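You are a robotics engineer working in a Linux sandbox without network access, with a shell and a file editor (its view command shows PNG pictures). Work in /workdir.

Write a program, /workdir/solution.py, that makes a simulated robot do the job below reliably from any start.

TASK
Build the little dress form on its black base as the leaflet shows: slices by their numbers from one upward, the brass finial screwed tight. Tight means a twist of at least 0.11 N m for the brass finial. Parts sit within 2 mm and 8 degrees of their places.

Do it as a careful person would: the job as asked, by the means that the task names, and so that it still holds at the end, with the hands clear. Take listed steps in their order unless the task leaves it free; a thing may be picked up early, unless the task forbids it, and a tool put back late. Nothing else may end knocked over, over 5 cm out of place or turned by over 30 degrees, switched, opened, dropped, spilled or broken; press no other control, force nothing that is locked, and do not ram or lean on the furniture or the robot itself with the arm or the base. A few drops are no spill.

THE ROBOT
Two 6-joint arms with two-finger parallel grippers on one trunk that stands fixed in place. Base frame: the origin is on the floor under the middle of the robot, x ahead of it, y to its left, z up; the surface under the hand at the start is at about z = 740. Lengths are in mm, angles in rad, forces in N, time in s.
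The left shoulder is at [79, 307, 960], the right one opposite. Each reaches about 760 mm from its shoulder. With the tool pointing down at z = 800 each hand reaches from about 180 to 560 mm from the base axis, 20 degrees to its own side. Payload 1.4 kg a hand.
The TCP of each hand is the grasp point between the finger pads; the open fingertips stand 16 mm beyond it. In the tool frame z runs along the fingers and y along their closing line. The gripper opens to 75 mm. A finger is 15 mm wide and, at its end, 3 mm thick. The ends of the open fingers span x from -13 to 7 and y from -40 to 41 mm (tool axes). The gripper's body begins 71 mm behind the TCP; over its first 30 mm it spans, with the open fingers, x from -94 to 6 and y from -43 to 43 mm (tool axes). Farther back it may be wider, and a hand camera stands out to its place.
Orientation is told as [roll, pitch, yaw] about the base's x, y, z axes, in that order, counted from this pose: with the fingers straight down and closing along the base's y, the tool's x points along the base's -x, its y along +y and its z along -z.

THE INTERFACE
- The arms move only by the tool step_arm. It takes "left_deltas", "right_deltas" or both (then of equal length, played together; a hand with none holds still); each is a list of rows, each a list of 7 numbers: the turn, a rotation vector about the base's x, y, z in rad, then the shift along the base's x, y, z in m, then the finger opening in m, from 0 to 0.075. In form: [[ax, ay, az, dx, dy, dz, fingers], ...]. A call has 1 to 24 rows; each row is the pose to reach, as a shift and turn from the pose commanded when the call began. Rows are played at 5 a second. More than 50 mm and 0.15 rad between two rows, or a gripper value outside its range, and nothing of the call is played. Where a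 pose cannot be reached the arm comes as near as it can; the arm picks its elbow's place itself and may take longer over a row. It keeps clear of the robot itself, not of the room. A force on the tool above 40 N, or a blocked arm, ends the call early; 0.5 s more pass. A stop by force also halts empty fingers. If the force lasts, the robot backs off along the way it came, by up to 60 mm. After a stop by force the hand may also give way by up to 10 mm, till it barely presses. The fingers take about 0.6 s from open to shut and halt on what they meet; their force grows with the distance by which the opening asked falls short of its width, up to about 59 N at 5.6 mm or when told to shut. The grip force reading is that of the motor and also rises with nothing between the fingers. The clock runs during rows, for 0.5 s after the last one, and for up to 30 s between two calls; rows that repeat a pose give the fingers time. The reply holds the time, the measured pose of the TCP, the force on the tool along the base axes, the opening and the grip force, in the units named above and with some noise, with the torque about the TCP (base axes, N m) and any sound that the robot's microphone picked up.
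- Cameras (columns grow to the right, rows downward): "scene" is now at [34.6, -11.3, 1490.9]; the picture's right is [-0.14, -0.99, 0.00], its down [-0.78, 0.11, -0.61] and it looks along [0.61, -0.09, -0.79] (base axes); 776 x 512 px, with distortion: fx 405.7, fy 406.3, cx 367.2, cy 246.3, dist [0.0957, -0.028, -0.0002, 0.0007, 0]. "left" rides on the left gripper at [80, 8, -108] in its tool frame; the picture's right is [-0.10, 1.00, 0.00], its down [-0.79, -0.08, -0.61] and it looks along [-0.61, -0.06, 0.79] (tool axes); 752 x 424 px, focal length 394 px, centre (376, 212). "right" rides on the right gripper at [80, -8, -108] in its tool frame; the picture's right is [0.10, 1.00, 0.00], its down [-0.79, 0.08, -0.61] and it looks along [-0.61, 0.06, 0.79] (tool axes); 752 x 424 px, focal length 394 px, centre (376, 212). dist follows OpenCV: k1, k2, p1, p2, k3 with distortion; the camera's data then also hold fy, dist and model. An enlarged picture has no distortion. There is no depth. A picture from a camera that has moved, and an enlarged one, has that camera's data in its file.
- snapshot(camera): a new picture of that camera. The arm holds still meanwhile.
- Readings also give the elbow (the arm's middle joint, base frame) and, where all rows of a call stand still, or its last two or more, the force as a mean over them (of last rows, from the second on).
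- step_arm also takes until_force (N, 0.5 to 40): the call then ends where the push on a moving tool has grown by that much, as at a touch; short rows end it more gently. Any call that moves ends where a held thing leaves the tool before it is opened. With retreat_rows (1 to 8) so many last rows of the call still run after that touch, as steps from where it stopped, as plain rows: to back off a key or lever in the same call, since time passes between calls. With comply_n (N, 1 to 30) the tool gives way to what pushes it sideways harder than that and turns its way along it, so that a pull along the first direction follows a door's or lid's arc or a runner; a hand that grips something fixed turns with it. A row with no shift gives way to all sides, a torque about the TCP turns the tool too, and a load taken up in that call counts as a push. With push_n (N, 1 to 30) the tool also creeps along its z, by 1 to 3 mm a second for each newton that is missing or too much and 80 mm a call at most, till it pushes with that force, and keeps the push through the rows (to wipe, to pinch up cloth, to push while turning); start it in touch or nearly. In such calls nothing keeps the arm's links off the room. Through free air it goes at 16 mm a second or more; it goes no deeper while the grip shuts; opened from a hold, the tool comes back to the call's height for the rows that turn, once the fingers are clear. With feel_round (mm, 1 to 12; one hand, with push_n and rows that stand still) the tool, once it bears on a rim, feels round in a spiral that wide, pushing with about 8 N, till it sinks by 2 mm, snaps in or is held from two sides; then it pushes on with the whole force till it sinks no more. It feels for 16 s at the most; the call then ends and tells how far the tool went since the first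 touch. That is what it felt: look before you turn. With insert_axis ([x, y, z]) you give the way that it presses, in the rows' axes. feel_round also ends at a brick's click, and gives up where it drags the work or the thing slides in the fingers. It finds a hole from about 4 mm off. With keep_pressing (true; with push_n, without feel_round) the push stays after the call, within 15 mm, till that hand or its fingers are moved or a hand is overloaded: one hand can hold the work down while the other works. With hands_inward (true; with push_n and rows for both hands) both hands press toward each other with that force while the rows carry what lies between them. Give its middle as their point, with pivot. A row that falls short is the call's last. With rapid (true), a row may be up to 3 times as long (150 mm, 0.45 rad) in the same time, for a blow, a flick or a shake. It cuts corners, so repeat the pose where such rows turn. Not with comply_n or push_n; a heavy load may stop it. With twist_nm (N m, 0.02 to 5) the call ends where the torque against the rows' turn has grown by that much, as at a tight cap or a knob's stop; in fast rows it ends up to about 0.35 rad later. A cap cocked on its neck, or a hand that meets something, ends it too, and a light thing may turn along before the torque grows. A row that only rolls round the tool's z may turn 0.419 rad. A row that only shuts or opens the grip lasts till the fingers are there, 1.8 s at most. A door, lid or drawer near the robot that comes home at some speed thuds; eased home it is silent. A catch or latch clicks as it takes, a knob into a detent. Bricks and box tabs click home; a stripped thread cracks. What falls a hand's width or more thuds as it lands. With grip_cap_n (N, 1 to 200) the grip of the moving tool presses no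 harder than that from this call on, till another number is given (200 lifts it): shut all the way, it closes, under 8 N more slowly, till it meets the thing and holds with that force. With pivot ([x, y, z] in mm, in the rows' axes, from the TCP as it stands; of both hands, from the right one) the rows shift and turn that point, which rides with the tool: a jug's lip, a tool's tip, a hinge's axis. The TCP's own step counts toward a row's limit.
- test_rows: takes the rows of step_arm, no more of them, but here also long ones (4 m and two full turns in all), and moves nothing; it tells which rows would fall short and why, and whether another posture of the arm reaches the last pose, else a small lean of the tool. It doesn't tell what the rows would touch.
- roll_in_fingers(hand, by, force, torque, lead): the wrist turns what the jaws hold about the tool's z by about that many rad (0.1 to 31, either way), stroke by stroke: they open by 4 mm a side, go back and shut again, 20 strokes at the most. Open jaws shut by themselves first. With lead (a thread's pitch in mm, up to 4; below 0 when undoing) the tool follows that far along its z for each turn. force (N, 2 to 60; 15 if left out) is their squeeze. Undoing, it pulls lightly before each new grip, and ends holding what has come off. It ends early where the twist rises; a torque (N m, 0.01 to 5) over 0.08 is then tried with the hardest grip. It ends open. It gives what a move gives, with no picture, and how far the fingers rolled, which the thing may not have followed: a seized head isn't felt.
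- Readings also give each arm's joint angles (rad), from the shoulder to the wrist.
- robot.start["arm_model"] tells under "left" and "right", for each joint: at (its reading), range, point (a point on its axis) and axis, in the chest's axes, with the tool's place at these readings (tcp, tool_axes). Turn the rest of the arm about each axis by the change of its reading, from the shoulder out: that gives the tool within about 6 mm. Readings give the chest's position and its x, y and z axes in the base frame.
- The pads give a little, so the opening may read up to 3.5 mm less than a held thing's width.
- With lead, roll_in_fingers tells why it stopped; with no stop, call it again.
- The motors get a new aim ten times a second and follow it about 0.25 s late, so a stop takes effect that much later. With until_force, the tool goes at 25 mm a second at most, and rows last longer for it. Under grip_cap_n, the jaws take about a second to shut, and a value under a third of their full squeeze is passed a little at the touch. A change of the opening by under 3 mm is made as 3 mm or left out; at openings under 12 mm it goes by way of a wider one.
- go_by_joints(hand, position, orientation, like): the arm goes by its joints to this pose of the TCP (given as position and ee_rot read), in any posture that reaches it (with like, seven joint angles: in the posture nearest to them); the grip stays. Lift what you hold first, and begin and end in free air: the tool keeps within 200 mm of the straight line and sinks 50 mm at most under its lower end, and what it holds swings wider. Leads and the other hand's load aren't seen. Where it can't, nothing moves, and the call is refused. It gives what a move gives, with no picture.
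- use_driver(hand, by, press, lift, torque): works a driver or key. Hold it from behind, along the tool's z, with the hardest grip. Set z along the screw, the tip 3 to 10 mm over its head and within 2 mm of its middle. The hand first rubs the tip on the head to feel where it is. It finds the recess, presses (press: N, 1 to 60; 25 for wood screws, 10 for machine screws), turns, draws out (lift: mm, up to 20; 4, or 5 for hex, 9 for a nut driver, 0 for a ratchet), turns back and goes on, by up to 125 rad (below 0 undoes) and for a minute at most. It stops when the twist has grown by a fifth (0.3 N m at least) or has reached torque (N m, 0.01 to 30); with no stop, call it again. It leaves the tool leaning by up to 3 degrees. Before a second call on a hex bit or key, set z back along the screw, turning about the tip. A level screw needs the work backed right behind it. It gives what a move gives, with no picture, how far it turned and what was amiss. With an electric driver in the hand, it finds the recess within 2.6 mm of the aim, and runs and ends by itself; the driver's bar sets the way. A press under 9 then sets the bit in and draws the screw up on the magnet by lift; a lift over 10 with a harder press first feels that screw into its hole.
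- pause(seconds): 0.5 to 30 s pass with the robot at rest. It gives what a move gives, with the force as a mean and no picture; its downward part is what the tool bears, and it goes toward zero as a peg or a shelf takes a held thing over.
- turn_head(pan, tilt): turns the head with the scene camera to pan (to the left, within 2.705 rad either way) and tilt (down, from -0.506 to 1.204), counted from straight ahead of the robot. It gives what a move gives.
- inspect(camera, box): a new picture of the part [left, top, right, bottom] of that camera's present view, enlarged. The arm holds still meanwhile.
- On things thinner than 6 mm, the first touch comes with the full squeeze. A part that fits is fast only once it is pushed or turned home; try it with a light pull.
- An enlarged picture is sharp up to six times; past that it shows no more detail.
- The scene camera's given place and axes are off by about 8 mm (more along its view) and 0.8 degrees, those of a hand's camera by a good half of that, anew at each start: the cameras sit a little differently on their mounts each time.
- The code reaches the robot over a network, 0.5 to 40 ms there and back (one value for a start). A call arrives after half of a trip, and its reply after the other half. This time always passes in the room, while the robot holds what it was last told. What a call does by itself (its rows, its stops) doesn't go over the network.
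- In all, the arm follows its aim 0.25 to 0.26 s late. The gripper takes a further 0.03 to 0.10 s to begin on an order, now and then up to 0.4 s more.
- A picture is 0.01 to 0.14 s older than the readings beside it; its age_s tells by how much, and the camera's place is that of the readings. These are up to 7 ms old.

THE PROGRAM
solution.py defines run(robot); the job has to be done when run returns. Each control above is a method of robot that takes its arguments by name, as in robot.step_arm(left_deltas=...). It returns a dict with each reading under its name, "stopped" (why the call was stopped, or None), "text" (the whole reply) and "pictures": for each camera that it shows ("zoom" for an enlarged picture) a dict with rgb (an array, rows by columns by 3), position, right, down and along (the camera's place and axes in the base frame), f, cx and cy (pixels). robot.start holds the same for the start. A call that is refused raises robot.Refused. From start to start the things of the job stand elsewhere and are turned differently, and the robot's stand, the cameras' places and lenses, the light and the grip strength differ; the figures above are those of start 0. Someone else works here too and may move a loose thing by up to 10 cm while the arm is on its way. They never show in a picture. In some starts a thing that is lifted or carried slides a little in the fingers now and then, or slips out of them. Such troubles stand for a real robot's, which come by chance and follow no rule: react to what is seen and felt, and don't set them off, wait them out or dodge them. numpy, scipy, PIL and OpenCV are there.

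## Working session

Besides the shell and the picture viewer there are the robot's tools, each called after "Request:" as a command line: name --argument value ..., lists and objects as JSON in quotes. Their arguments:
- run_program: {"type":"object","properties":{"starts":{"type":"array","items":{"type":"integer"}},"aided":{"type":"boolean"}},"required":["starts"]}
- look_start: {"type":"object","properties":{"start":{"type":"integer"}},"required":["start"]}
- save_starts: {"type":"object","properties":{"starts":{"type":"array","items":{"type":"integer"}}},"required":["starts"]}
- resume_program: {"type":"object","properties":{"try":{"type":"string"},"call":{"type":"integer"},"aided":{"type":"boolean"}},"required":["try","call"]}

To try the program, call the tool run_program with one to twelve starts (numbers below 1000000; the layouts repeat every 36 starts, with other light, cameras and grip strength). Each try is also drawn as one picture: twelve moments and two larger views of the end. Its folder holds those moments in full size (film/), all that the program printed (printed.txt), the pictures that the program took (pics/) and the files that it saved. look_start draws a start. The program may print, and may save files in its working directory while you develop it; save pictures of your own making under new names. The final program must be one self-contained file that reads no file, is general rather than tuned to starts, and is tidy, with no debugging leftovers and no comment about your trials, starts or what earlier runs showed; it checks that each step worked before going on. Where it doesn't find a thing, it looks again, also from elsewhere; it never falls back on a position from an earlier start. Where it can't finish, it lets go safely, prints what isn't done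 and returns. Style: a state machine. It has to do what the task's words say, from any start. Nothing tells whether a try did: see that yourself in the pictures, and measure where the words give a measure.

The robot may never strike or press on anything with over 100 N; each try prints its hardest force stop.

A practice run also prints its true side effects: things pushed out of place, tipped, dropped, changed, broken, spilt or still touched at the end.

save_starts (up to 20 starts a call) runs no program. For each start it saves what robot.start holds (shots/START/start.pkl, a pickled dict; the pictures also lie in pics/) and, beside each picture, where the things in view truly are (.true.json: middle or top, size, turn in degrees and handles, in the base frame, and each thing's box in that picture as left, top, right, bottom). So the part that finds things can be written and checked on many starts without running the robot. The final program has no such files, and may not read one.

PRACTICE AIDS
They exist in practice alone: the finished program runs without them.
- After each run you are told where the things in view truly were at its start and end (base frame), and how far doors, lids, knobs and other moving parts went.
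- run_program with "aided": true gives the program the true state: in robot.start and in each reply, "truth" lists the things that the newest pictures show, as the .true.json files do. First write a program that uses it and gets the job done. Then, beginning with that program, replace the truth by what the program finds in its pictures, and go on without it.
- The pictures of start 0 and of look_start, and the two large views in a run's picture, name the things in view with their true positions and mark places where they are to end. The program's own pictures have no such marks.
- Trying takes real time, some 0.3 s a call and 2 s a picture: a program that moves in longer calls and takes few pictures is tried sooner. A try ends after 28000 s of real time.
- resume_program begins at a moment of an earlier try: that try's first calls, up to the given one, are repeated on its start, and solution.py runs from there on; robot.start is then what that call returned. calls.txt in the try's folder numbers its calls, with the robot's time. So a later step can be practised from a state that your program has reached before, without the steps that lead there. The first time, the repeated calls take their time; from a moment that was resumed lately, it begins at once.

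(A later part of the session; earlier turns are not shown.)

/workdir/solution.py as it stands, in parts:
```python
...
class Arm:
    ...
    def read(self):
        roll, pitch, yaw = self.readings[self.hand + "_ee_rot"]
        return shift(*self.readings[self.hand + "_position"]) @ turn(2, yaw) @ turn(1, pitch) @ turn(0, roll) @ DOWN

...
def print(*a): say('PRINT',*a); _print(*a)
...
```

```bash
cd /workdir && ls && ls runs | tail -5 && wc -l src/*.py solution.py && python3 -c "import ast;ast.parse(open('solution.py').read());print('ok')"
```

```text
__pycache__
arm.py
ba.py
build.py
dev.py
devtail.py
ev.py
exp
fba.py
jlog.py
kerr.py
kfit.py
kin.py
ld.py
lg.sh
mont.py
ov.py
pics
rep.py
runs
shots
show.py
shp.py
sinks.py
solution.py
src
start0
t1.py
tmp
tplan.py
tr.py
vis.py
042_start11
043_start1
043_start2
043_start3
043_start7
   162 src/a_geometry.py
   185 src/b_shapes.py
   168 src/c_view.py
   293 src/d_arm.py
   391 src/e_plan.py
    79 src/f_gauge.py
   291 src/g_survey.py
   120 src/h_wrench.py
   426 src/i_job.py
  2231 solution.py
  4346 total
ok
```

Request:
run_program --starts '[1,2,3,7]' --aided true

```text
start 1: the program ran to its end; ended at 1481 s after 1037 calls; force stops 0; side effects: none; picture: runs/044_start1/film.png
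truly, at the start (base frame, mm): bun foot middle [434.0, 351.0, 754.0], turned -99.0 degrees; turned stem middle [337.0, -196.0, 762.0], turned -139.0 degrees; hem plate middle [609.0, -120.0, 751.0], turned -153.0 degrees; form slice middle [449.0, -292.0, 753.0], turned -94.0 degrees; form slice middle [358.0, 37.0, 753.0], turned 164.0 degrees; form slice middle [348.0, -302.0, 753.0], turned 155.0 degrees; form slice middle [550.0, 315.0, 753.0], turned -74.0 degrees; form slice middle [478.0, -116.0, 753.0], turned -149.0 degrees; form slice middle [385.0, 213.0, 753.0], turned -121.0 degrees; form slice middle [538.0, -286.0, 753.0], turned 9.0 degrees; form slice middle [494.0, 143.0, 753.0], turned 154.0 degrees; form slice middle [361.0, -86.0, 753.0], turned -30.0 degrees; shoulder piece middle [404.0, 505.0, 753.0], turned 144.0 degrees; form neck middle [451.0, -394.0, 757.0], turned 136.0 degrees; neck disc middle [352.0, 128.0, 744.0], turned 140.0 degrees; brass finial middle [582.0, -391.0, 750.0], turned -150.0 degrees
truly, at the end (base frame, mm): bun foot middle [495.0, 10.0, 773.0], turned -91.0 degrees; turned stem middle [495.0, 10.0, 799.0], turned -91.0 degrees; hem plate middle [494.0, 10.0, 822.0], turned -92.0 degrees; form slice middle [496.0, 10.0, 838.0], turned -93.0 degrees; form slice middle [496.0, 10.0, 856.0], turned -92.0 degrees; form slice middle [496.0, 10.0, 874.0], turned -93.0 degrees; form slice middle [496.0, 10.0, 892.0], turned -93.0 degrees; form slice middle [494.0, 10.0, 910.0], turned -93.0 degrees; form slice middle [494.0, 10.0, 928.0], turned -92.0 degrees; form slice middle [491.0, 10.0, 946.0], turned -92.0 degrees; form slice middle [491.0, 9.0, 964.0], turned -92.0 degrees; form slice middle [493.0, 9.0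, 982.0], turned -92.0 degrees; shoulder piece middle [496.0, 9.0, 1000.0], turned -92.0 degrees; form neck middle [495.0, 9.0, 1021.0], turned -93.0 degrees; neck disc middle [495.0, 9.0, 1027.0], turned 75.0 degrees; brass finial middle [495.0, 9.0, 1045.0], turned 138.0 degrees
Built, with the finial tight; the parts are within 0.8 mm and 3 degrees of their places.

start 2: the program ran to its end; ended at 1724 s after 1152 calls; force stops 0; side effects: none; picture: runs/044_start2/film.png
truly, at the start (base frame, mm): bun foot middle [361.0, 236.0, 754.0], turned -44.0 degrees; turned stem middle [592.0, -92.0, 762.0], turned 20.0 degrees; hem plate middle [648.0, 212.0, 751.0], turned -69.0 degrees; form slice middle [428.0, -241.0, 753.0], turned 75.0 degrees; form slice middle [375.0, 126.0, 753.0], turned -74.0 degrees; form slice middle [307.0, -256.0, 753.0], turned -84.0 degrees; form slice middle [567.0, 330.0, 753.0], turned -109.0 degrees; form slice middle [513.0, -118.0, 753.0], turned 8.0 degrees; form slice middle [505.0, 169.0, 753.0], turned -112.0 degrees; form slice middle [629.0, -274.0, 753.0], turned -118.0 degrees; form slice middle [637.0, 90.0, 753.0], turned 55.0 degrees; form slice middle [383.0, -121.0, 753.0], turned 61.0 degrees; shoulder piece middle [453.0, 490.0, 753.0], turned -90.0 degrees; form neck middle [576.0, -186.0, 757.0], turned -143.0 degrees; neck disc middle [393.0, 425.0, 744.0], turned -148.0 degrees; brass finial middle [562.0, -408.0, 750.0], turned 151.0 degrees
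truly, at the end (base frame, mm): bun foot middle [495.0, 10.0, 773.0], turned -89.0 degrees; turned stem middle [495.0, 10.0, 799.0], turned -88.0 degrees; hem plate middle [495.0, 10.0, 822.0], turned -89.0 degrees; form slice middle [497.0, 10.0, 838.0], turned -89.0 degrees; form slice middle [497.0, 11.0, 856.0], turned -90.0 degrees; form slice middle [497.0, 11.0, 874.0], turned -90.0 degrees; form slice middle [496.0, 12.0, 892.0], turned -89.0 degrees; form slice middle [494.0, 12.0, 910.0], turned -89.0 degrees; form slice middle [494.0, 11.0, 928.0], turned -88.0 degrees; form slice middle [491.0, 11.0, 946.0], turned -88.0 degrees; form slice middle [492.0, 10.0, 964.0], turned -86.0 degrees; form slice middle [493.0, 11.0, 982.0], turned -88.0 degrees; shoulder piece middle [497.0, 11.0, 1000.0], turned -88.0 degrees; form neck middle [495.0, 10.0, 1021.0], turned -88.0 degrees; neck disc middle [496.0, 10.0, 1027.0], turned -140.0 degrees; brass finial middle [495.0, 10.0, 1045.0], turned 81.0 degrees
Built, with the finial tight; the parts are within 1.2 mm and 4 degrees of their places.

start 3: the program ran to its end; ended at 1729 s after 1211 calls; force stops 0; side effects: none; picture: runs/044_start3/film.png
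truly, at the start (base frame, mm): bun foot middle [538.0, 435.0, 754.0], turned 115.0 degrees; turned stem middle [678.0, -170.0, 762.0], turned 158.0 degrees; hem plate middle [682.0, -22.0, 751.0], turned 33.0 degrees; form slice middle [530.0, -294.0, 753.0], turned 143.0 degrees; form slice middle [420.0, 2.0, 753.0], turned -68.0 degrees; form slice middle [414.0, -262.0, 753.0], turned -5.0 degrees; form slice middle [653.0, 269.0, 753.0], turned 128.0 degrees; form slice middle [542.0, -184.0, 753.0], turned 117.0 degrees; form slice middle [506.0, 183.0, 753.0], turned 163.0 degrees; form slice middle [698.0, -265.0, 753.0], turned -29.0 degrees; form slice middle [513.0, 91.0, 753.0], turned -93.0 degrees; form slice middle [415.0, -158.0, 753.0], turned 107.0 degrees; shoulder piece middle [450.0, 319.0, 753.0], turned 91.0 degrees; form neck middle [413.0, -356.0, 757.0], turned -85.0 degrees; neck disc middle [447.0, 449.0, 744.0], turned 125.0 degrees; brass finial middle [432.0, -434.0, 750.0], turned -3.0 degrees
truly, at the end (base frame, mm): bun foot middle [545.0, -40.0, 773.0], turned -90.0 degrees; turned stem middle [544.0, -40.0, 799.0], turned -89.0 degrees; hem plate middle [544.0, -40.0, 822.0], turned -89.0 degrees; form slice middle [546.0, -40.0, 838.0], turned -88.0 degrees; form slice middle [547.0, -40.0, 856.0], turned -88.0 degrees; form slice middle [547.0, -40.0, 874.0], turned -88.0 degrees; form slice middle [546.0, -39.0, 892.0], turned -90.0 degrees; form slice middle [544.0, -39.0, 910.0], turned -90.0 degrees; form slice middle [544.0, -39.0, 928.0], turned -89.0 degrees; form slice middle [541.0, -40.0, 946.0], turned -87.0 degrees; form slice middle [541.0, -39.0, 964.0], turned -87.0 degrees; form slice middle [543.0,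 -39.0, 982.0], turned -89.0 degrees; shoulder piece middle [547.0, -39.0, 1000.0], turned -89.0 degrees; form neck middle [545.0, -39.0, 1021.0], turned -89.0 degrees; neck disc middle [545.0, -40.0, 1027.0], turned 110.0 degrees; brass finial middle [545.0, -39.0, 1045.0], turned 120.0 degrees
finial: it does not go down its thread
Built, with the finial tight; the parts are within 1.5 mm and 4 degrees of their places.

start 7: the program ran to its end; ended at 1490 s after 1018 calls; force stops 0; side effects: none; picture: runs/044_start7/film.png
truly, at the start (base frame, mm): bun foot middle [305.0, 188.0, 754.0], turned 4.0 degrees; turned stem middle [457.0, -360.0, 762.0], turned -98.0 degrees; hem plate middle [516.0, -184.0, 751.0], turned 100.0 degrees; form slice middle [354.0, -450.0, 753.0], turned -136.0 degrees; form slice middle [263.0, -41.0, 753.0], turned -9.0 degrees; form slice middle [264.0, -339.0, 753.0], turned -177.0 degrees; form slice middle [599.0, 151.0, 753.0], turned 169.0 degrees; form slice middle [391.0, -204.0, 753.0], turned 178.0 degrees; form slice middle [497.0, 180.0, 753.0], turned -88.0 degrees; form slice middle [506.0, 37.0, 753.0], turned -130.0 degrees; form slice middle [263.0, -177.0, 753.0], turned 48.0 degrees; shoulder piece middle [268.0, 343.0, 753.0], turned 119.0 degrees; form neck middle [234.0, -479.0, 757.0], turned -168.0 degrees; neck disc middle [412.0, 123.0, 744.0], turned 177.0 degrees; brass finial middle [522.0, -481.0, 750.0], turned 165.0 degrees; form base middle [395.0, -90.0, 755.0], turned -90.0 degrees
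truly, at the end (base frame, mm): bun foot middle [395.0, -90.0, 773.0], turned -92.0 degrees; turned stem middle [395.0, -90.0, 799.0], turned -91.0 degrees; hem plate middle [394.0, -90.0, 822.0], turned -91.0 degrees; form slice middle [396.0, -91.0, 838.0], turned -90.0 degrees; form slice middle [397.0, -91.0, 856.0], turned -88.0 degrees; form slice middle [397.0, -90.0, 874.0], turned -88.0 degrees; form slice middle [396.0, -90.0, 892.0], turned -87.0 degrees; form slice middle [394.0, -90.0, 910.0], turned -88.0 degrees; form slice middle [394.0, -90.0, 928.0], turned -88.0 degrees; form slice middle [391.0, -90.0, 946.0], turned -86.0 degrees; form slice middle [392.0, -90.0, 964.0], turned -87.0 degrees; form slice middle [394.0, -90.0, 982.0], turned -89.0 degrees; shoulder piece middle [397.0, -90.0, 1000.0], turned -88.0 degrees; form neck middle [396.0, -90.0, 1021.0], turned -88.0 degrees; neck disc middle [396.0, -91.0, 1027.0], turned -177.0 degrees; brass finial middle [396.0, -90.0, 1045.0], turned 133.0 degrees
neck: the neck is not where it was last seen
Built, with the finial tight; the parts are within 1.0 mm and 5 degrees of their places.
```

```bash
cd /workdir && for s in 1 2 3 7; do echo == $s; cat runs/044_start$s/printed.txt | tail -5; done; grep -n -i -E "engage|thread|screw|tight|does not go" runs/044_start3/dev.txt | cut -c1-200 | head -60
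```

```text
== 1
Built, with the finial tight; the parts are within 0.8 mm and 3 degrees of their places.
== 2
Built, with the finial tight; the parts are within 1.2 mm and 4 degrees of their places.
== 3
finial: it does not go down its thread
Built, with the finial tight; the parts are within 1.5 mm and 4 degrees of their places.
== 7
neck: the neck is not where it was last seen
Built, with the finial tight; the parts are within 1.0 mm and 5 degrees of their places.
340:927|402|1144 -- thread
341:930|402|1150 -- engage
346:943|407|1176 -- screw
363:986|415|1277 PRINT finial: it does not go down its thread
365:988|415|1280 -- engage
370:999|420|1297 -- screw
403:1094|436|1516 -- tighten
434:1211|461|1729 PRINT Built, with the finial tight; the parts are within 1.5 mm and 4 degrees of their places.
```

View /workdir/runs/044_start3/film.png

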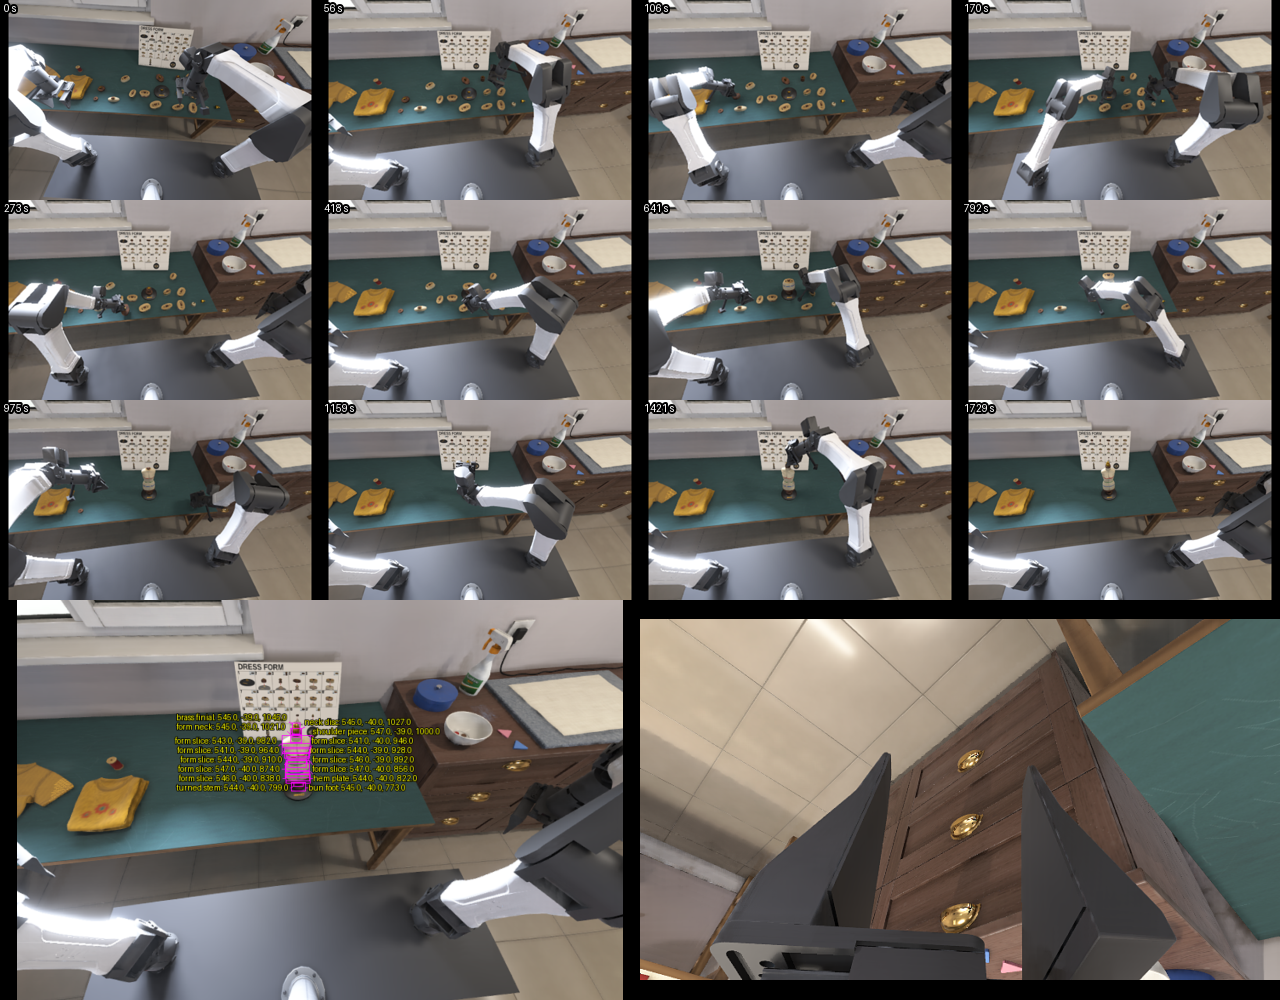

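```bash
cd /workdir && sed -n 335,436p runs/044_start3/dev.txt | cut -c1-220
```

```text
919|396|1140  measure 84 75 67 55 [-0.6  1.   0.1] [ 0.   1.7 13.8] dv [-2.2 -1.5 -2.1]
919|396|1140 -- offer
921|398|1140  measure 82 76 67 53 [-0.7  1.   0.1] [-0.8  0.8 13.4] dv [ 0.8 -0.3 -1.9]
924|400|1142  measure 61 71 69 61 [-0.2  1.1 -0. ] [-1.  -1.2  6. ] dv [ 1.7  0.6 -1.1]
927|402|1144  measure 63 60 down [ 2.1 -0.   6.8]
927|402|1144 -- thread
930|402|1150 -- engage
936|404|1165  measure 60 67 yaw 27 [ 549.5  -35.3 1032. ] tw -16 rise 6.61 neck[ 545  -39 1021] y-108 t0 finial[ 545  -39 1051] y81 t0
939|405|1168  measure 59 68 yaw 27 [ 550.5  -35.3 1031.7] tw -16 rise 6.71 neck[ 545  -39 1021] y-108 t0 finial[ 545  -39 1051] y81 t0
941|406|1171  measure 68 70 yaw -15 [ 549.1  -34.2 1031.8] tw -9 rise 6.36 neck[ 545  -39 1021] y-108 t0 finial[ 545  -39 1051] y81 t0
943|407|1176  measure 69 62 yaw 69 [ 551.5  -36.9 1032. ] tw -17 rise 6.63 neck[ 545  -39 1021] y-108 t0 finial[ 545  -39 1051] y81 t0
943|407|1176 -- screw
945|408|1177  measure 74 67 yaw 69 [ 551.   -36.7 1032. ] tw -17 rise 6.59 neck[ 545  -39 1021] y-108 t0 finial[ 545  -39 1051] y81 t0
947|408|1181  grip 21.3 21.8 12 0.67
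951|409|1191  measure 72 69 yaw 69 [ 551.1  -36.9 1032.1] tw -17 rise 6.28 neck[ 545  -38 1021] y-111 t0 finial[ 545  -38 1050] y-2 t0
952|409|1194  grip 20.8 21.8 12 0.69
956|410|1204  measure 75 63 yaw 69 [ 551.5  -36.6 1031.9] tw -18 rise 6.08 neck[ 546  -39 1021] y-114 t0 finial[ 546  -39 1050] y-85 t0
957|410|1206  grip 21.1 21.8 12 0.63
961|411|1216  measure 69 78 yaw 69 [ 551.   -38.4 1032.3] tw -18 rise 5.48 neck[ 546  -38 1021] y-116 t0 finial[ 546  -38 1050] y-168 t0
963|411|1220  grip 21.6 21.8 12 0.78
967|412|1230  measure 77 57 yaw 69 [ 551.4  -36.  1031.9] tw -24 rise 5.76 neck[ 546  -38 1021] y-117 t0 finial[ 546  -38 1050] y110 t0
968|412|1233  grip 21.1 21.8 12 0.57
972|413|1243  measure 79 70 yaw 69 [ 551.   -36.6 1031.9] tw -24 rise 5.44 neck[ 546  -38 1021] y-118 t0 finial[ 546  -38 1049] y27 t0
973|413|1245  grip 20.8 21.8 12 0.7
977|414|1255  measure 75 68 yaw 69 [ 551.1  -36.9 1032.1] tw -25 rise 5.23 neck[ 546  -38 1021] y-118 t0 finial[ 546  -38 1049] y-52 t0
978|414|1258  grip 21.3 21.8 12 0.68
982|415|1268  measure 75 59 yaw 69 [ 551.6  -36.2 1031.6] tw -26 rise 5.24 neck[ 546  -38 1021] y-119 t0 finial[ 546  -38 1049] y-135 t0
984|415|1272  grip 21.3 21.8 12 0.59
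986|415|1277 PRINT finial: it does not go down its thread
986|415|1277 -- recover
988|415|1280 -- engage
992|417|1286  measure 56 73 yaw 27 [ 549.4  -37.4 1032.6] tw -17 rise 4.52 neck[ 546  -38 1021] y-119 t0 finial[ 546  -38 1049] y141 t0
995|418|1290  measure 56 77 yaw 27 [ 549.2  -37.9 1032.5] tw -28 rise 4.23 neck[ 546  -38 1021] y-119 t0 finial[ 546  -38 1049] y141 t0
997|419|1293  measure 56 81 yaw -15 [ 548.1  -33.8 1032.3] tw -29 rise 4.27 neck[ 546  -38 1021] y-119 t0 finial[ 546  -38 1049] y141 t0
999|420|1297  measure 66 68 yaw 69 [ 551.4  -36.8 1032. ] tw -26 rise 4.89 neck[ 546  -38 1021] y-119 t0 finial[ 546  -38 1049] y141 t0
999|420|1297 -- screw
1001|421|1299  measure 75 63 yaw 69 [ 552.   -37.  1031.8] tw -26 rise 4.91 neck[ 546  -38 1021] y-119 t0 finial[ 546  -38 1049] y141 t0
1002|421|1301  grip 20.5 21.8 12 0.63
1006|422|1311  measure 77 76 yaw 69 [ 551.1  -37.3 1032. ] tw -26 rise 4.37 neck[ 546  -38 1021] y-119 t0 finial[ 546  -38 1048] y58 t0
1008|422|1315  grip 21.3 21.8 12 0.76
1012|423|1325  measure 75 74 yaw 69 [ 551.2  -37.6 1032.1] tw -26 rise 4.15 neck[ 546  -38 1021] y-119 t0 finial[ 546  -38 1048] y-25 t0
1013|423|1328  grip 21.3 21.8 12 0.74
1017|424|1338  measure 75 68 yaw 69 [ 551.   -36.6 1031.9] tw -26 rise 4.14 neck[ 546  -38 1021] y-120 t0 finial[ 546  -38 1048] y-108 t0
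1018|424|1340  grip 20.8 21.8 12 0.68
1022|425|1350  measure 75 57 yaw 69 [ 551.8  -36.1 1031.7] tw -27 rise 4.06 neck[ 546  -38 1021] y-120 t0 finial[ 546  -38 1048] y168 t0
1024|425|1354  grip 21.1 21.8 12 0.57
1028|426|1364  measure 74 76 yaw 69 [ 550.6  -37.2 1031.9] tw -28 rise 3.34 neck[ 546  -38 1021] y-121 t0 finial[ 546  -38 1048] y92 t0
1031|426|1370  grip 21.3 21.8 12 0.76
1035|427|1380  measure 70 79 yaw 69 [ 550.5  -36.6 1032.1] tw -28 rise 3.19 neck[ 546  -38 1021] y-121 t0 finial[ 546  -38 1047] y9 t0
1036|427|1382  grip 21.3 21.8 12 0.79
1040|428|1392  measure 73 77 yaw 69 [ 550.9  -37.6 1032.1] tw -28 rise 2.91 neck[ 546  -38 1021] y-121 t0 finial[ 546  -38 1047] y-74 t0
1041|428|1395  grip 20.5 21.8 12 0.77
1045|429|1405  measure 73 74 yaw 69 [ 552.1  -37.5 1031.9] tw -28 rise 2.92 neck[ 546  -38 1021] y-121 t0 finial[ 546  -38 1047] y-157 t0
1047|429|1409  grip 21.3 21.8 12 0.74
1051|430|1419  measure 71 75 yaw 69 [ 551.   -37.3 1032. ] tw -28 rise 2.52 neck[ 546  -38 1021] y-122 t0 finial[ 546  -38 1047] y121 t0
1052|430|1422  grip 21.3 21.8 12 0.75
1056|431|1432  measure 78 59 yaw 69 [ 552.4  -36.4 1031.6] tw -29 rise 2.80 neck[ 546  -38 1021] y-122 t0 finial[ 546  -38 1046] y38 t0
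1063|431|1442  grip 20.8 21.8 12 0.59
1067|432|1452  measure 71 77 yaw 69 [ 551.   -37.5 1032.1] tw -28 rise 2.07 neck[ 546  -38 1021] y-122 t0 finial[ 546  -38 1046] y-46 t0
1068|432|1455  grip 21.1 21.8 12 0.77
1072|433|1465  measure 73 74 yaw 69 [ 551.6  -37.7 1031.7] tw -29 rise 1.99 neck[ 546  -38 1021] y-121 t0 finial[ 546  -38 1046] y-124 t0
1073|433|1467  grip 21.3 21.8 12 0.74
1077|434|1477  measure 69 74 yaw 69 [ 551.5  -38.  1032. ] tw -29 rise 1.69 neck[ 546  -38 1021] y-122 t0 finial[ 546  -38 1046] y154 t0
1082|434|1485  grip 21.3 21.8 12 0.74
1086|435|1495  measure 74 74 yaw 69 [ 551.5  -37.9 1032.1] tw -29 rise 1.44 neck[ 546  -38 1021] y-122 t0 finial[ 546  -38 1046] y72 t0
1087|435|1498  grip 20.8 21.8 12 0.74
1091|436|1508  measure 75 77 yaw 69 [ 551.5  -38.  1032. ] tw -29 rise 1.23 neck[ 546  -38 1021] y-123 t0 finial[ 546  -38 1045] y-12 t0
1092|436|1510  grip 21.3 21.8 12 0.77
1094|436|1516 -- tighten
1096|437|1520  measure 73 79 yaw 69 [ 551.8  -38.1 1031.9] tw -29 rise 0.99 neck[ 546  -38 1021] y-123 t0 finial[ 546  -38 1045] y-88 t0
1097|437|1522  grip 21.1 21.8 30 0.79
1101|438|1534  measure 76 78 yaw 69 [ 551.2  -37.2 1031.8] tw -30 rise 0.81 neck[ 546  -38 1021] y-123 t0 finial[ 546  -38 1045] y-171 t0
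1103|438|1538  grip 21.1 21.8 30 0.78
1107|439|1550  measure 71 77 yaw 69 [ 552.   -37.9 1032.1] tw -34 rise 0.63 neck[ 547  -38 1021] y-127 t0 finial[ 547  -38 1045] y109 t0
1111|439|1556  grip 20.5 21.8 30 0.77
1112|439|1564 TEXT stopped in row 15 (right hand): the torque grew by the amount asked; the commanded pose is now the measured one
1112|439|1564  turn True yaw 12 [4.8, 2.2, 3.7] [-0.12, 0.02, 0.12]
1113|440|1564  crown 49 -63
1116|440|1568 -- straighten
1118|441|1570  measure 70 79 yaw 69 [ 552.4  -37.4 1031.6] tw -37 rise 0.68 neck[ 547  -38 1021] y-128 t0 finial[ 547  -38 1045] y81 t0
1121|443|1572  posture 47 45 57 86 90 mis 11.31 tw [-17 -23 -29 -35 -37] w [1.  1.4] t [2.  1.9] s5:46,62,-23 s7:46,62,-29 s9:48,62,-35 nk:47,62,-38 fl:47,62,171
1124|444|1578  measure 50 82 yaw -11 [ 550.7  -34.8 1032. ] tw -39 rise 0.57 neck[ 547  -38 1021] y-127 t0 finial[ 547  -38 1045] y81 t0
1128|444|1584  grip 21.3 21.8 25 0.82
1139|445|1609  measure 71 76 yaw 69 [ 549.3  -41.1 1031.7] tw 2 rise 0.65 neck[ 544  -41 1021] y-87 t0 finial[ 544  -41 1045] y121 t0
1142|447|1611  posture 46 38 93 87 90 mis 2.16 tw [3 3 5 2 3] w [-0.8  0.6] t [-1.1 -1.9] s5:44,60,2 s7:45,59,5 s9:44,59,3 nk:44,59,3 fl:44,59,211
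1145|448|1615  measure 48 50 yaw 26 [ 545.8  -42.7 1032.7] tw 1 rise -0.11 neck[ 544  -41 1021] y-87 t0 finial[ 544  -41 1045] y121 t0
1147|448|1618  grip 20.8 21.8 25 0.5
1158|449|1642  measure 70 83 yaw 69 [ 552.5  -39.6 1031.9] tw -2 rise 0.62 neck[ 547  -40 1021] y-91 t0 finial[ 547  -40 1045] y118 t0
1161|451|1644  posture 47 47 57 86 89 mis 1.71 tw [ 3 -1  1  0 -2] w [0.6 0.9] t [ 1.7 -0.3] s5:46,61,-2 s7:46,60,0 s9:47,60,0 nk:47,60,-1 fl:47,60,208
1164|452|1648  measure 55 83 yaw 23 [ 550.9  -37.5 1031.8] tw -1 rise 0.56 neck[ 547  -40 1021] y-91 t0 finial[ 547  -40 1045] y117 t0
1168|452|1654  grip 21.1 21.8 25 0.83
1179|453|1678  measure 68 83 yaw 69 [ 550.4  -38.9 1031.7] tw -1 rise 0.73 neck[ 545  -41 1021] y-91 t0 finial[ 545  -41 1045] y118 t0
1182|455|1680  posture 47 43 76 93 92 mis 1.14 tw [ 1  0 -2 -4 -4] w [-0.1  0.2] t [-0.2 -1.1] s5:45,60,0 s7:45,60,-2 s9:46,60,-2 nk:45,59,-1 fl:45,59,208
1185|456|1684  measure 47 81 yaw 19 [ 548.2  -38.7 1032.1] tw -3 rise 0.41 neck[ 545  -41 1021] y-91 t0 finial[ 545  -41 1045] y117 t0
1191|456|1694  grip 21.1 21.8 25 0.81
1202|457|1718  measure 66 79 yaw 69 [ 550.9  -37.5 1031.5] tw 1 rise 0.87 neck[ 545  -39 1021] y-89 t0 finial[ 545  -39 1045] y120 t0
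1205|459|1719  posture 46 47 70 87 91 mis 0.99 tw [ 4  0  3 -1  0] w [-0.6  1.3] t [-0.   0.2] s5:44,61,0 s7:45,60,3 s9:45,61,1 nk:45,61,1 fl:45,61,210
1206|459|1721 -- finish
1211|461|1729  posture 48 47 77 87 91 mis 0.99 tw [ 4  0  3 -1  0] w [-0.6  1.4] t [-0.   0.3] s5:44,61,0 s7:45,60,3 s9:45,61,1 nk:45,61,1 fl:45,61,210
1211|461|1729 PRINT Built, with the finial tight; the parts are within 1.5 mm and 4 degrees of their places.
1211|461|1729 real 2347 cpu 153
```

```bash
cd /workdir && cat src/i_job.py
```

```text
# ---------------------------------------------------------------- the job

SEATED = 1.25  # the finial's height over the disc, as measured, below which it is about to bear on it
TWIST_LIMIT = 0.2  # N m, as the wrist reckons it
WOUND_UP = np.radians(57)  # the joints' play is 38 degrees, and each degree more takes 0.0075 N m: over 0.14 N m
ROCKING = np.radians([36, -29, 23, -17, 12, -7, 3, 0])  # shares out the play of the joints between both ways
WEDGING = 2.6  # mm for each rad of twist by which the tapered pegs push the top backward
TRIES = ((0, 0), (0, 0), (1.2, 0), (-1.2, 0), (0, 1.2), (0, -1.2))  # how far aside a part is tried on its peg
PATIENCE = 10  # setbacks for each part


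def parked(arm):
    return shift(200, -520 * SIDE[arm.hand], 980) @ tool(-0.9 * SIDE[arm.hand], 0.1)


def misfit(rows):
    """How far the form's posture is from square, as a share of limits that leave room for errors of sight."""
    twists, offsets = np.degrees(rows[:, 0]), norm(rows[:, 1:])
    return max(abs(twists).max() / 5.5, abs(twists[-2:].mean()) / 3.2, offsets.max() / 1.5, offsets[-1] / 1.0)


class Job:
    """A state machine: each state does one step, checks that it worked and returns the next state."""

    def __init__(self, robot):
        readings = dict(robot.start)
        self.robot, self.head, self.room = robot, Head(robot), Room()
        self.arms = [Arm(robot, hand, readings) for hand in SIDE]
        self.arms[1].twin, self.arms[0].twin = self.arms
        self.arm, self.move, self.gauge, self.wrench = self.arms[0], None, None, None
        self.near = None  # where the next part was last known to be
        self.setbacks = dict.fromkeys(ORDER, 0)
        self.rockings = 0
        self.calibrated = self.threaded = self.tight = False

    def run(self, state):
        while state:
            try:
                state = state()
            except (Trouble, self.robot.Refused) as trouble:
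                print(f"{self.name}: {trouble}")
                self.setbacks[self.name] += 1
                if state in (self.pick, self.carry, self.insert, self.seat):
                    self.room.failed.append((self.name, self.arm.hand, self.move.grip))
                patient = self.setbacks[self.name] <= PATIENCE
                state = None if state == self.give_up else self.recover if patient else self.give_up

    @property
    def name(self):
        """The part that is next to go on."""
        return ORDER[self.room.built]

    @property
    def holding(self):
        """Whether the working hand has a part that would fall if it were let go."""
        return bool(self.arm.load) and self.arm.width > 5 and not self.threaded

    def travel(self, arm, q, exact=False):
        arm.follow(self.room.route(arm, q), exact)

    def park(self, arm):
        q = joints(arm.hand, parked(arm))
        if norm(q - arm.q) > 0.15:
            self.travel(arm, q)

    def make_room(self, poses):
        """Park the idle arm if it is near any of these tool poses."""
        idle = self.arm.twin
        Q = self.arm.solve(np.array([T @ shift(z=-back) for T in poses for back in (0, BACK_OFF)]))
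        balls = arm_balls(self.arm, Q, 75)
        if self.room.clearance(idle, idle.q, np.zeros((1, 4)), idle.opening, other=balls)[0] < 40:
            self.park(idle)

    def eyes(self):
        """The cameras that search the table, each brought to its place in turn; the hands come first now and then."""
        def head():
            for pan, tilt in OUTLOOKS:
                self.head.aim(pan, tilt)
                yield self.head

        def hands():
            base = self.room.base[:3, 3]
            middle = base + [50, 0, 0] if self.near is None else np.r_[self.near[:2], TABLE]
            arms = sorted(self.arms, key=lambda arm: norm(shoulder(arm.hand) - middle))
            for aside, arm in itertools.product((0, 280), arms):
                point = base + [50, -aside * SIDE[arm.hand], 0] if aside else middle
                self.travel(arm, self.room.lookout(arm, point, 0.5 * SIDE[arm.hand]), True)
                yield arm
                self.park(arm)

        for arm in self.arms:
            self.park(arm)
        if not self.calibrated:
            return head()
        return itertools.chain(*(hands(), head()) if self.setbacks[self.name] % 3 == 2 else (head(), hands()))

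    # The states, in the order in which they are gone through.

    def begin(self):
        for arm in self.arms:
            arm.jump(joints(arm.hand, parked(arm)))
        return self.survey

    def survey(self):
        """Find the parts that are not charted, and any that have been moved; a doubtful find is sought further."""
        room = self.room
        scores = dict.fromkeys(room.loose, SURE)
        for looks, eye in enumerate(self.eyes()):
            names = ORDER[room.built:]
            wanted = [name for name in names if scores.get(name, 0) < SURE]
            lost = (self.name, self.near) if self.near is not None else None
            finds = search(eye, names, wanted, room.covers(wanted), lost)
            if room.base is None and len(finds) > 8:
                self.head.level(finds)
            for find in finds:
                if find.score > scores.get(find.name, 0):
                    scores[find.name], room.loose[find.name] = find.score, find.place
            if "base" in room.loose:
                room.base, room.built = room.loose.pop("base"), 1
                Chart(eye.look()).furnish(room)
            needed = [self.name] if self.calibrated else ORDER[room.built:]
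            if min(scores.get(name, 0) for name in needed) > SURE - 0.04 * (looks + 2 * (not self.calibrated)):
                break
        if self.name in room.loose:
            return self.choose if self.calibrated else self.calibrate
        if self.wrench:
            self.threaded = True
            return self.engage
        self.setbacks[self.name] += PATIENCE // 3
        self.near = None if self.setbacks[self.name] > PATIENCE // 2 else self.near
        raise Trouble("it is nowhere to be seen")

    def calibrate(self):
        """Let each arm learn its errors by looking at its fingers and, from three sides, at the base."""
        for arm in self.arms:
            fingers_found = False
            for side in (0.0, -0.7, 0.7):
                self.travel(arm, self.room.lookout(arm, self.room.base[:3, 3], side), True)
                fingers_found = fingers_found or arm.find_fingers()
                arm.sight([SHAPE["base"]], self.room.base, "base", self.room.covers(), FAINT)
            self.park(arm)
        self.calibrated = True
        return self.choose

    def choose(self):
        if self.name not in self.room.loose:
            return self.survey
        self.move = self.room.plan(self.name, self.arms)
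        self.arm, self.near = self.move.arm, self.room.loose[self.name][:3, 3]
        self.make_room([T @ self.move.grip.pose for T in (self.room.loose[self.name], self.move.goal)])
        return self.pick

    def pick(self):
        arm, name, grip, room = self.arm, self.name, self.move.grip, self.room
        shape, charted = SHAPE[name], room.loose[name]
        shapes, fallen = [shape, OUTLINE[name]] if name == "finial" else [shape], not rests(name, charted)
        arm.opening = grip.opening
        self.travel(arm, arm.solve(charted @ grip.pose @ shift(z=-BACK_OFF)))
        del room.loose[name]
        covers = [cover for cover in room.covers() if norm((cover[1] - charted)[:2, 3]) < 200]
        seen = arm.sight(shapes, charted, name, covers, fallen=fallen)
        arm.glide(seen @ grip.pose @ shift(z=-28))
        seen = arm.sight(shapes, seen if fallen else charted, name, covers, fallen=fallen)
        arm.glide(shift(z=1) @ seen @ grip.pose, 8, exact=True)
        view = arm.look(apply(seen, shape.middle), shape.radius + 3)
        fit = view.find(shape, seen, weights(0.04, 2.5) if fallen else weights([0.008, 0.008, 0.02], 1.5), 5)
        if fit.quality < 0.33:
            raise Trouble("it is not between the fingers")
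        if arm.settle(fit.pose @ grip.pose, 1.2) > 3.5:
            raise Trouble("the fingers do not get to it")
        hold = inv(arm.pose) @ fit.pose
        arm.grip(grip.width)
        arm.load = name, hold
        arm.glide(shift(z=35) @ arm.pose)
        arm.find_load()
        if fallen:
            return self.stage
        return self.find_key if name == "neck" else self.replan if self.move.final else self.put_down

    def find_key(self):
        """The neck looks the same all round, so the other hand looks at the socket in its underside."""
        arm, watcher = self.arm, self.arm.twin
        side = SIDE[watcher.hand]
        self.travel(watcher, watcher.solve(shift(300, -300 * side, 980) @ tool(0.9 * side, 1.1)))
        self.travel(arm, self.room.showing(arm), True)
        view = watcher.look(arm.held[:3, 3], 32)
        fit = view.find(SOCKET, arm.held, weights(0.03, 4), 14, turn(2, np.radians(np.arange(0, 360, 10))))
        if fit.quality < FOUND:
            raise Trouble("its socket is not to be seen")
        arm.load = "neck", arm.load[1] @ turn(2, heading(inv(arm.held) @ fit.pose))
        return self.replan

    def replan(self):
        """Plan the rest of the move with the grip as it has turned out."""
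        self.move = self.room.plan(self.name, self.arms, self.arm)
        self.make_room([self.move.goal @ self.move.grip.pose])
        return self.carry if self.move.final else self.put_down

    def stage(self):
        """Plan to put the part down, with the grip as it has turned out."""
        self.move = self.room.plan(self.name, self.arms, self.arm, stage=True)
        self.make_room([self.move.goal @ self.move.grip.pose])
        return self.put_down

    def put_down(self):
        """Set the part on the table, where it can be taken in a better grip."""
        arm, name, goal, shape = self.arm, self.name, self.move.goal, SHAPE[self.name]
        self.travel(arm, arm.solve(shift(z=35) @ goal @ inv(arm.load[1])))
        with suppress(Trouble):
            arm.find_load()
        arm.glide(shift(z=6) @ goal @ inv(arm.load[1]))
        arm.glide(shift(z=-2) @ goal @ inv(arm.load[1]), 3, True, False)
        held, self.near = arm.held, goal[:3, 3]
        arm.let_go()
        fit = arm.look(apply(held, shape.middle), shape.radius + 8).find(shape, held, weights(0.03, 3), 8)
        arm.withdraw(arm.pose @ shift(z=-45))
        if fit.quality > FOUND and rests(name, goal):
            self.room.loose[name] = laid_flat(name, fit.pose, (arm.pose @ arm.mount)[:3, 3])
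        return self.choose

    def carry(self):
        """Bring the part over the stack and the other hand's camera to its side."""
        arm, watcher, room, goal = self.arm, self.arm.twin, self.room, self.move.goal
        below, seat = stack(room.built), room.seat(self.name)
        above = shift(z=PEG_HEIGHT[ORDER[room.built - 1]] + 30) @ goal @ inv(arm.load[1])
        self.travel(arm, arm.solve(shift(*-20 * unit(above[:3, 2] * [1, 1, 0])) @ above))
        post = room.watch_post(watcher, arm, goal @ inv(arm.load[1]))
        if norm(post - watcher.q) > 0:
            self.travel(watcher, post, True)
        side_top = watcher.sight([below], seat, "stack", least=FAINT)
        arm.find_load()
        top = arm.sight([below], seat, "stack", least=FAINT)
        self.gauge = Gauge(arm, watcher, below, top, side_top, inv(seat) @ goal)
        self.gauge.hover(PEG_HEIGHT[ORDER[room.built - 1]] + 13)
        self.gauge.measure()
        return self.offer if self.name == "finial" else self.insert

    def insert(self):
        """Line the part up and lower it till the peg has gone in, trying a little to each side if it has not."""
        arm, gauge, peg = self.arm, self.gauge, PEG_HEIGHT[ORDER[self.room.built - 1]]
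        for aside in TRIES:
            gauge.align(peg + 2.5, aside)
            height = gauge.sink(peg - 5, aside)
            if peg - 2 <= height < peg - 0.7:
                height = gauge.sink(peg - 6, aside)
            if height < peg - 2:
                return self.seat
            arm.glide(shift(z=peg + 3 - height) @ arm.pose, 3, True)
        raise Trouble("it does not go onto the peg")

    def seat(self):
        if self.gauge.sink(-1) > 1.2 and self.gauge.sink(-3) > 2.5:
            raise Trouble("it does not go home")
        self.arm.let_go()
        return self.check

    def check(self):
        """See whether the released part sits on its seat; if it sits askew on the stack, it is taken again."""
        gauge, self.gauge, errors = self.gauge, None, []
        for error in gauge.released(self.name):
            if abs(error[5]) < 2.2 and norm(error[:2]) < 0.07:
                self.room.built, self.near = self.room.built + 1, None
                return self.choose
            errors.append(error)
        if errors:
            self.room.loose[self.name] = nudge(self.move.goal, errors[0])
        raise Trouble("it does not sit on its seat")

    def offer(self):
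        """Lower the finial onto its stud. The thread takes it at a touch; from then on it would lift the neck."""
        gauge, stud = self.gauge, PEG_HEIGHT["disc"]
        gauge.measure()
        for tried, aside in enumerate(TRIES):
            caught = not gauge.align(stud + 4, aside, stud + 0.8) and tried
            self.threaded = True
            if gauge.sink(stud - 3.5, aside) < stud - 0.6 or caught:
                return self.thread
            self.threaded = False
        raise Trouble("it does not go onto its stud")

    def thread(self):
        """Give the finial its first turn in the grip in which it was brought."""
        arm, axis, steps = self.arm, shift(*self.arm.held[:3, 3]), np.arange(1, 13)
        self.gauge = None
        screwing = shift(z=-0.03 * steps) @ axis @ turn(2, -0.08 * steps) @ inv(axis)
        arm.follow(arm.solve(screwing @ arm.pose), True, False)
        arm.let_go(45)
        return self.engage

    def engage(self):
        """Bring the arm with the longest stroke to the finial and let it find the stack's axis from both ends."""
        room, seat = self.room, self.room.seat("finial")
        self.arm = arm = max(self.arms, key=lambda arm: min(np.ptp(stroke_range(room, arm)), 1.45))
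        self.wrench = wrench = Wrench(arm, stroke_range(room, arm), seat, self.wrench.rise if self.wrench else 6.5)
        middle, arm.opening = wrench.yaw, 42.0
        self.park(arm.twin)
        self.head.aim(*OUTLOOKS[0])
        room.loose["finial"] = shift(z=wrench.rise) @ seat
        self.travel(arm, arm.solve(knurl_grip(wrench.point, middle) @ shift(z=-45)), True)
        del room.loose["finial"]
        self.threaded = self.tight
        wrench.measure()
        self.threaded = True
        arm.glide(knurl_grip(wrench.point, middle), 8)
        centres = {}
        for yaw in (middle, wrench.low, wrench.high):
            wrench.swing(yaw)
            centres[yaw] = wrench.top[:3, 3]
        wrench.centres = centres
        return self.straighten if self.tight else self.screw

    def screw(self):
        """Run the finial down with a grip so light that it would slip before it forced anything."""
        wrench = self.wrench
        for _ in range(45):
            before = wrench.rise
            for _ in range(4):
                if wrench.rise < SEATED:
                    return self.tighten
                wrench.take(wrench.high, 12)
                wrench.turn(wrench.low)
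                wrench.release()
            if before - wrench.rise < 0.25:
                break
        raise Trouble("it does not go down its thread")

    def tighten(self):
        """Turn till the twist stops the hand. The head checks that the stack is then wound up like a spring; where the
        hand hides the stack from it, four stops at rising twists are the proof.
        """
        wrench, stops, stopped = self.wrench, 0, False
        for _ in range(11):
            wrench.take(wrench.within(wrench.low + 1.0) if stopped and stops % 2 else wrench.high, 30)
            stopped = wrench.turn(wrench.low, twist_nm=TWIST_LIMIT + 0.015 * stops)
            if stopped:
                stops += 1
                self.tight = stops >= 4
                with suppress(Trouble):
                    self.tight = gap(self.head.crown(self.room)[1], self.room.base)[2] < -WOUND_UP
                wrench.turn(wrench.within(wrench.yaw + 0.5))
            wrench.release()
            if stopped:
                self.arm.jump(self.arm.q)
            if self.tight:
                return self.straighten
        raise Trouble("it does not get tight")

    def straighten(self):
        """Tightening has taken up the play of every joint one way: rock the top till the form stands square.

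        A joint only slides sideways while it turns, so an offset is taken out by rocking anew about a corrected axis.
        """
        wrench, aim = self.wrench, np.zeros(3)
        for tried in range(8):
            wrench.swing(wrench.aside)
            with wrench.out_of_sight():
                rows = self.head.posture(self.room)
            if misfit(rows) < min(1 + 0.02 * self.rockings, 1.3):
                return self.finish
            twist, offset = 1.1 * rows[-2:, 0].mean(), np.r_[rows[-1, 1:], 0]  # the neck's
            if tried and abs(twist) > np.radians(13):
                self.tight = False
                raise Trouble("the stack has not followed it, so it may have come loose")
            if tried:
                aim = np.clip(aim - np.r_[rows[-4:, 1:].mean(0), 0] * max(0.7 / tried, 0.3), -3, 3)
            wrench.recentre(offset - aim, heading(self.room.base) + twist)
            start = wrench.within((wrench.low + wrench.high - ROCKING.max() - min(ROCKING.min(), twist)) / 2 + twist)
            wrench.take(start, 25, 1.0)
            for swing in ROCKING:
                aside = WEDGING * abs(swing) * self.room.base[:3, 1]
                wrench.turn(wrench.within(start + swing - twist), aside, exact=swing == 0)
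            wrench.top, self.rockings = wrench.top @ turn(2, -twist), self.rockings + 1
            wrench.release()
        raise Trouble("the form does not stand square")

    def finish(self):
        """Get clear and check the form once more."""
        self.arm.let_go(70)
        for arm in self.arms:
            self.park(arm)
        rows = self.head.posture(self.room)
        if misfit(rows) > min(1.25 + 0.02 * self.rockings, 1.45):
            raise Trouble("the form does not stand square")
        print(f"Built, with the finial tight; the parts are within {norm(rows[:, 1:]).max():.1f} mm and "
              f"{np.degrees(abs(rows[:, 0]).max()):.0f} degrees of their places.")

    def recover(self):
        """After a setback: get clear, then go on from what is still known."""
        arm = self.arm
        if self.room.base is None:
            return self.begin
        if arm.load:
            self.near = arm.held[:3, 3]
        if self.holding:
            self.gauge, found = None, False
            arm.withdraw(shift(z=25) @ arm.pose)
            with suppress(Trouble):
                arm.find_load()
                found = True
            again = found and self.move.final and self.setbacks[self.name] % 2 and self.name != "neck"
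            return self.replan if again else self.stage
        if norm(joints(arm.hand, parked(arm)) - arm.q) > 0.15:
            arm.let_go(50)
        if self.threaded:
            return self.engage
        return self.check if self.gauge else self.choose if self.calibrated else self.survey

    def give_up(self):
        """Say what is not done, put down what is in the hand and get clear."""
        if self.threaded:
            print("Not done: " + ("the form is not squared up" if self.tight else "the finial is not screwed tight"))
        else:
            print("Not done, for they are not put on: " + ", ".join(ORDER[self.room.built:]))
        if self.holding:
            self.arm.withdraw(shift(z=25) @ self.arm.pose)
            self.stage()
            self.put_down()
        elif norm(joints(self.arm.hand, parked(self.arm)) - self.arm.q) > 0.15:
            self.arm.let_go(50)
        for arm in self.arms:
            self.park(arm)


def run(robot):
    job = Job(robot)
    job.run(job.begin)
```

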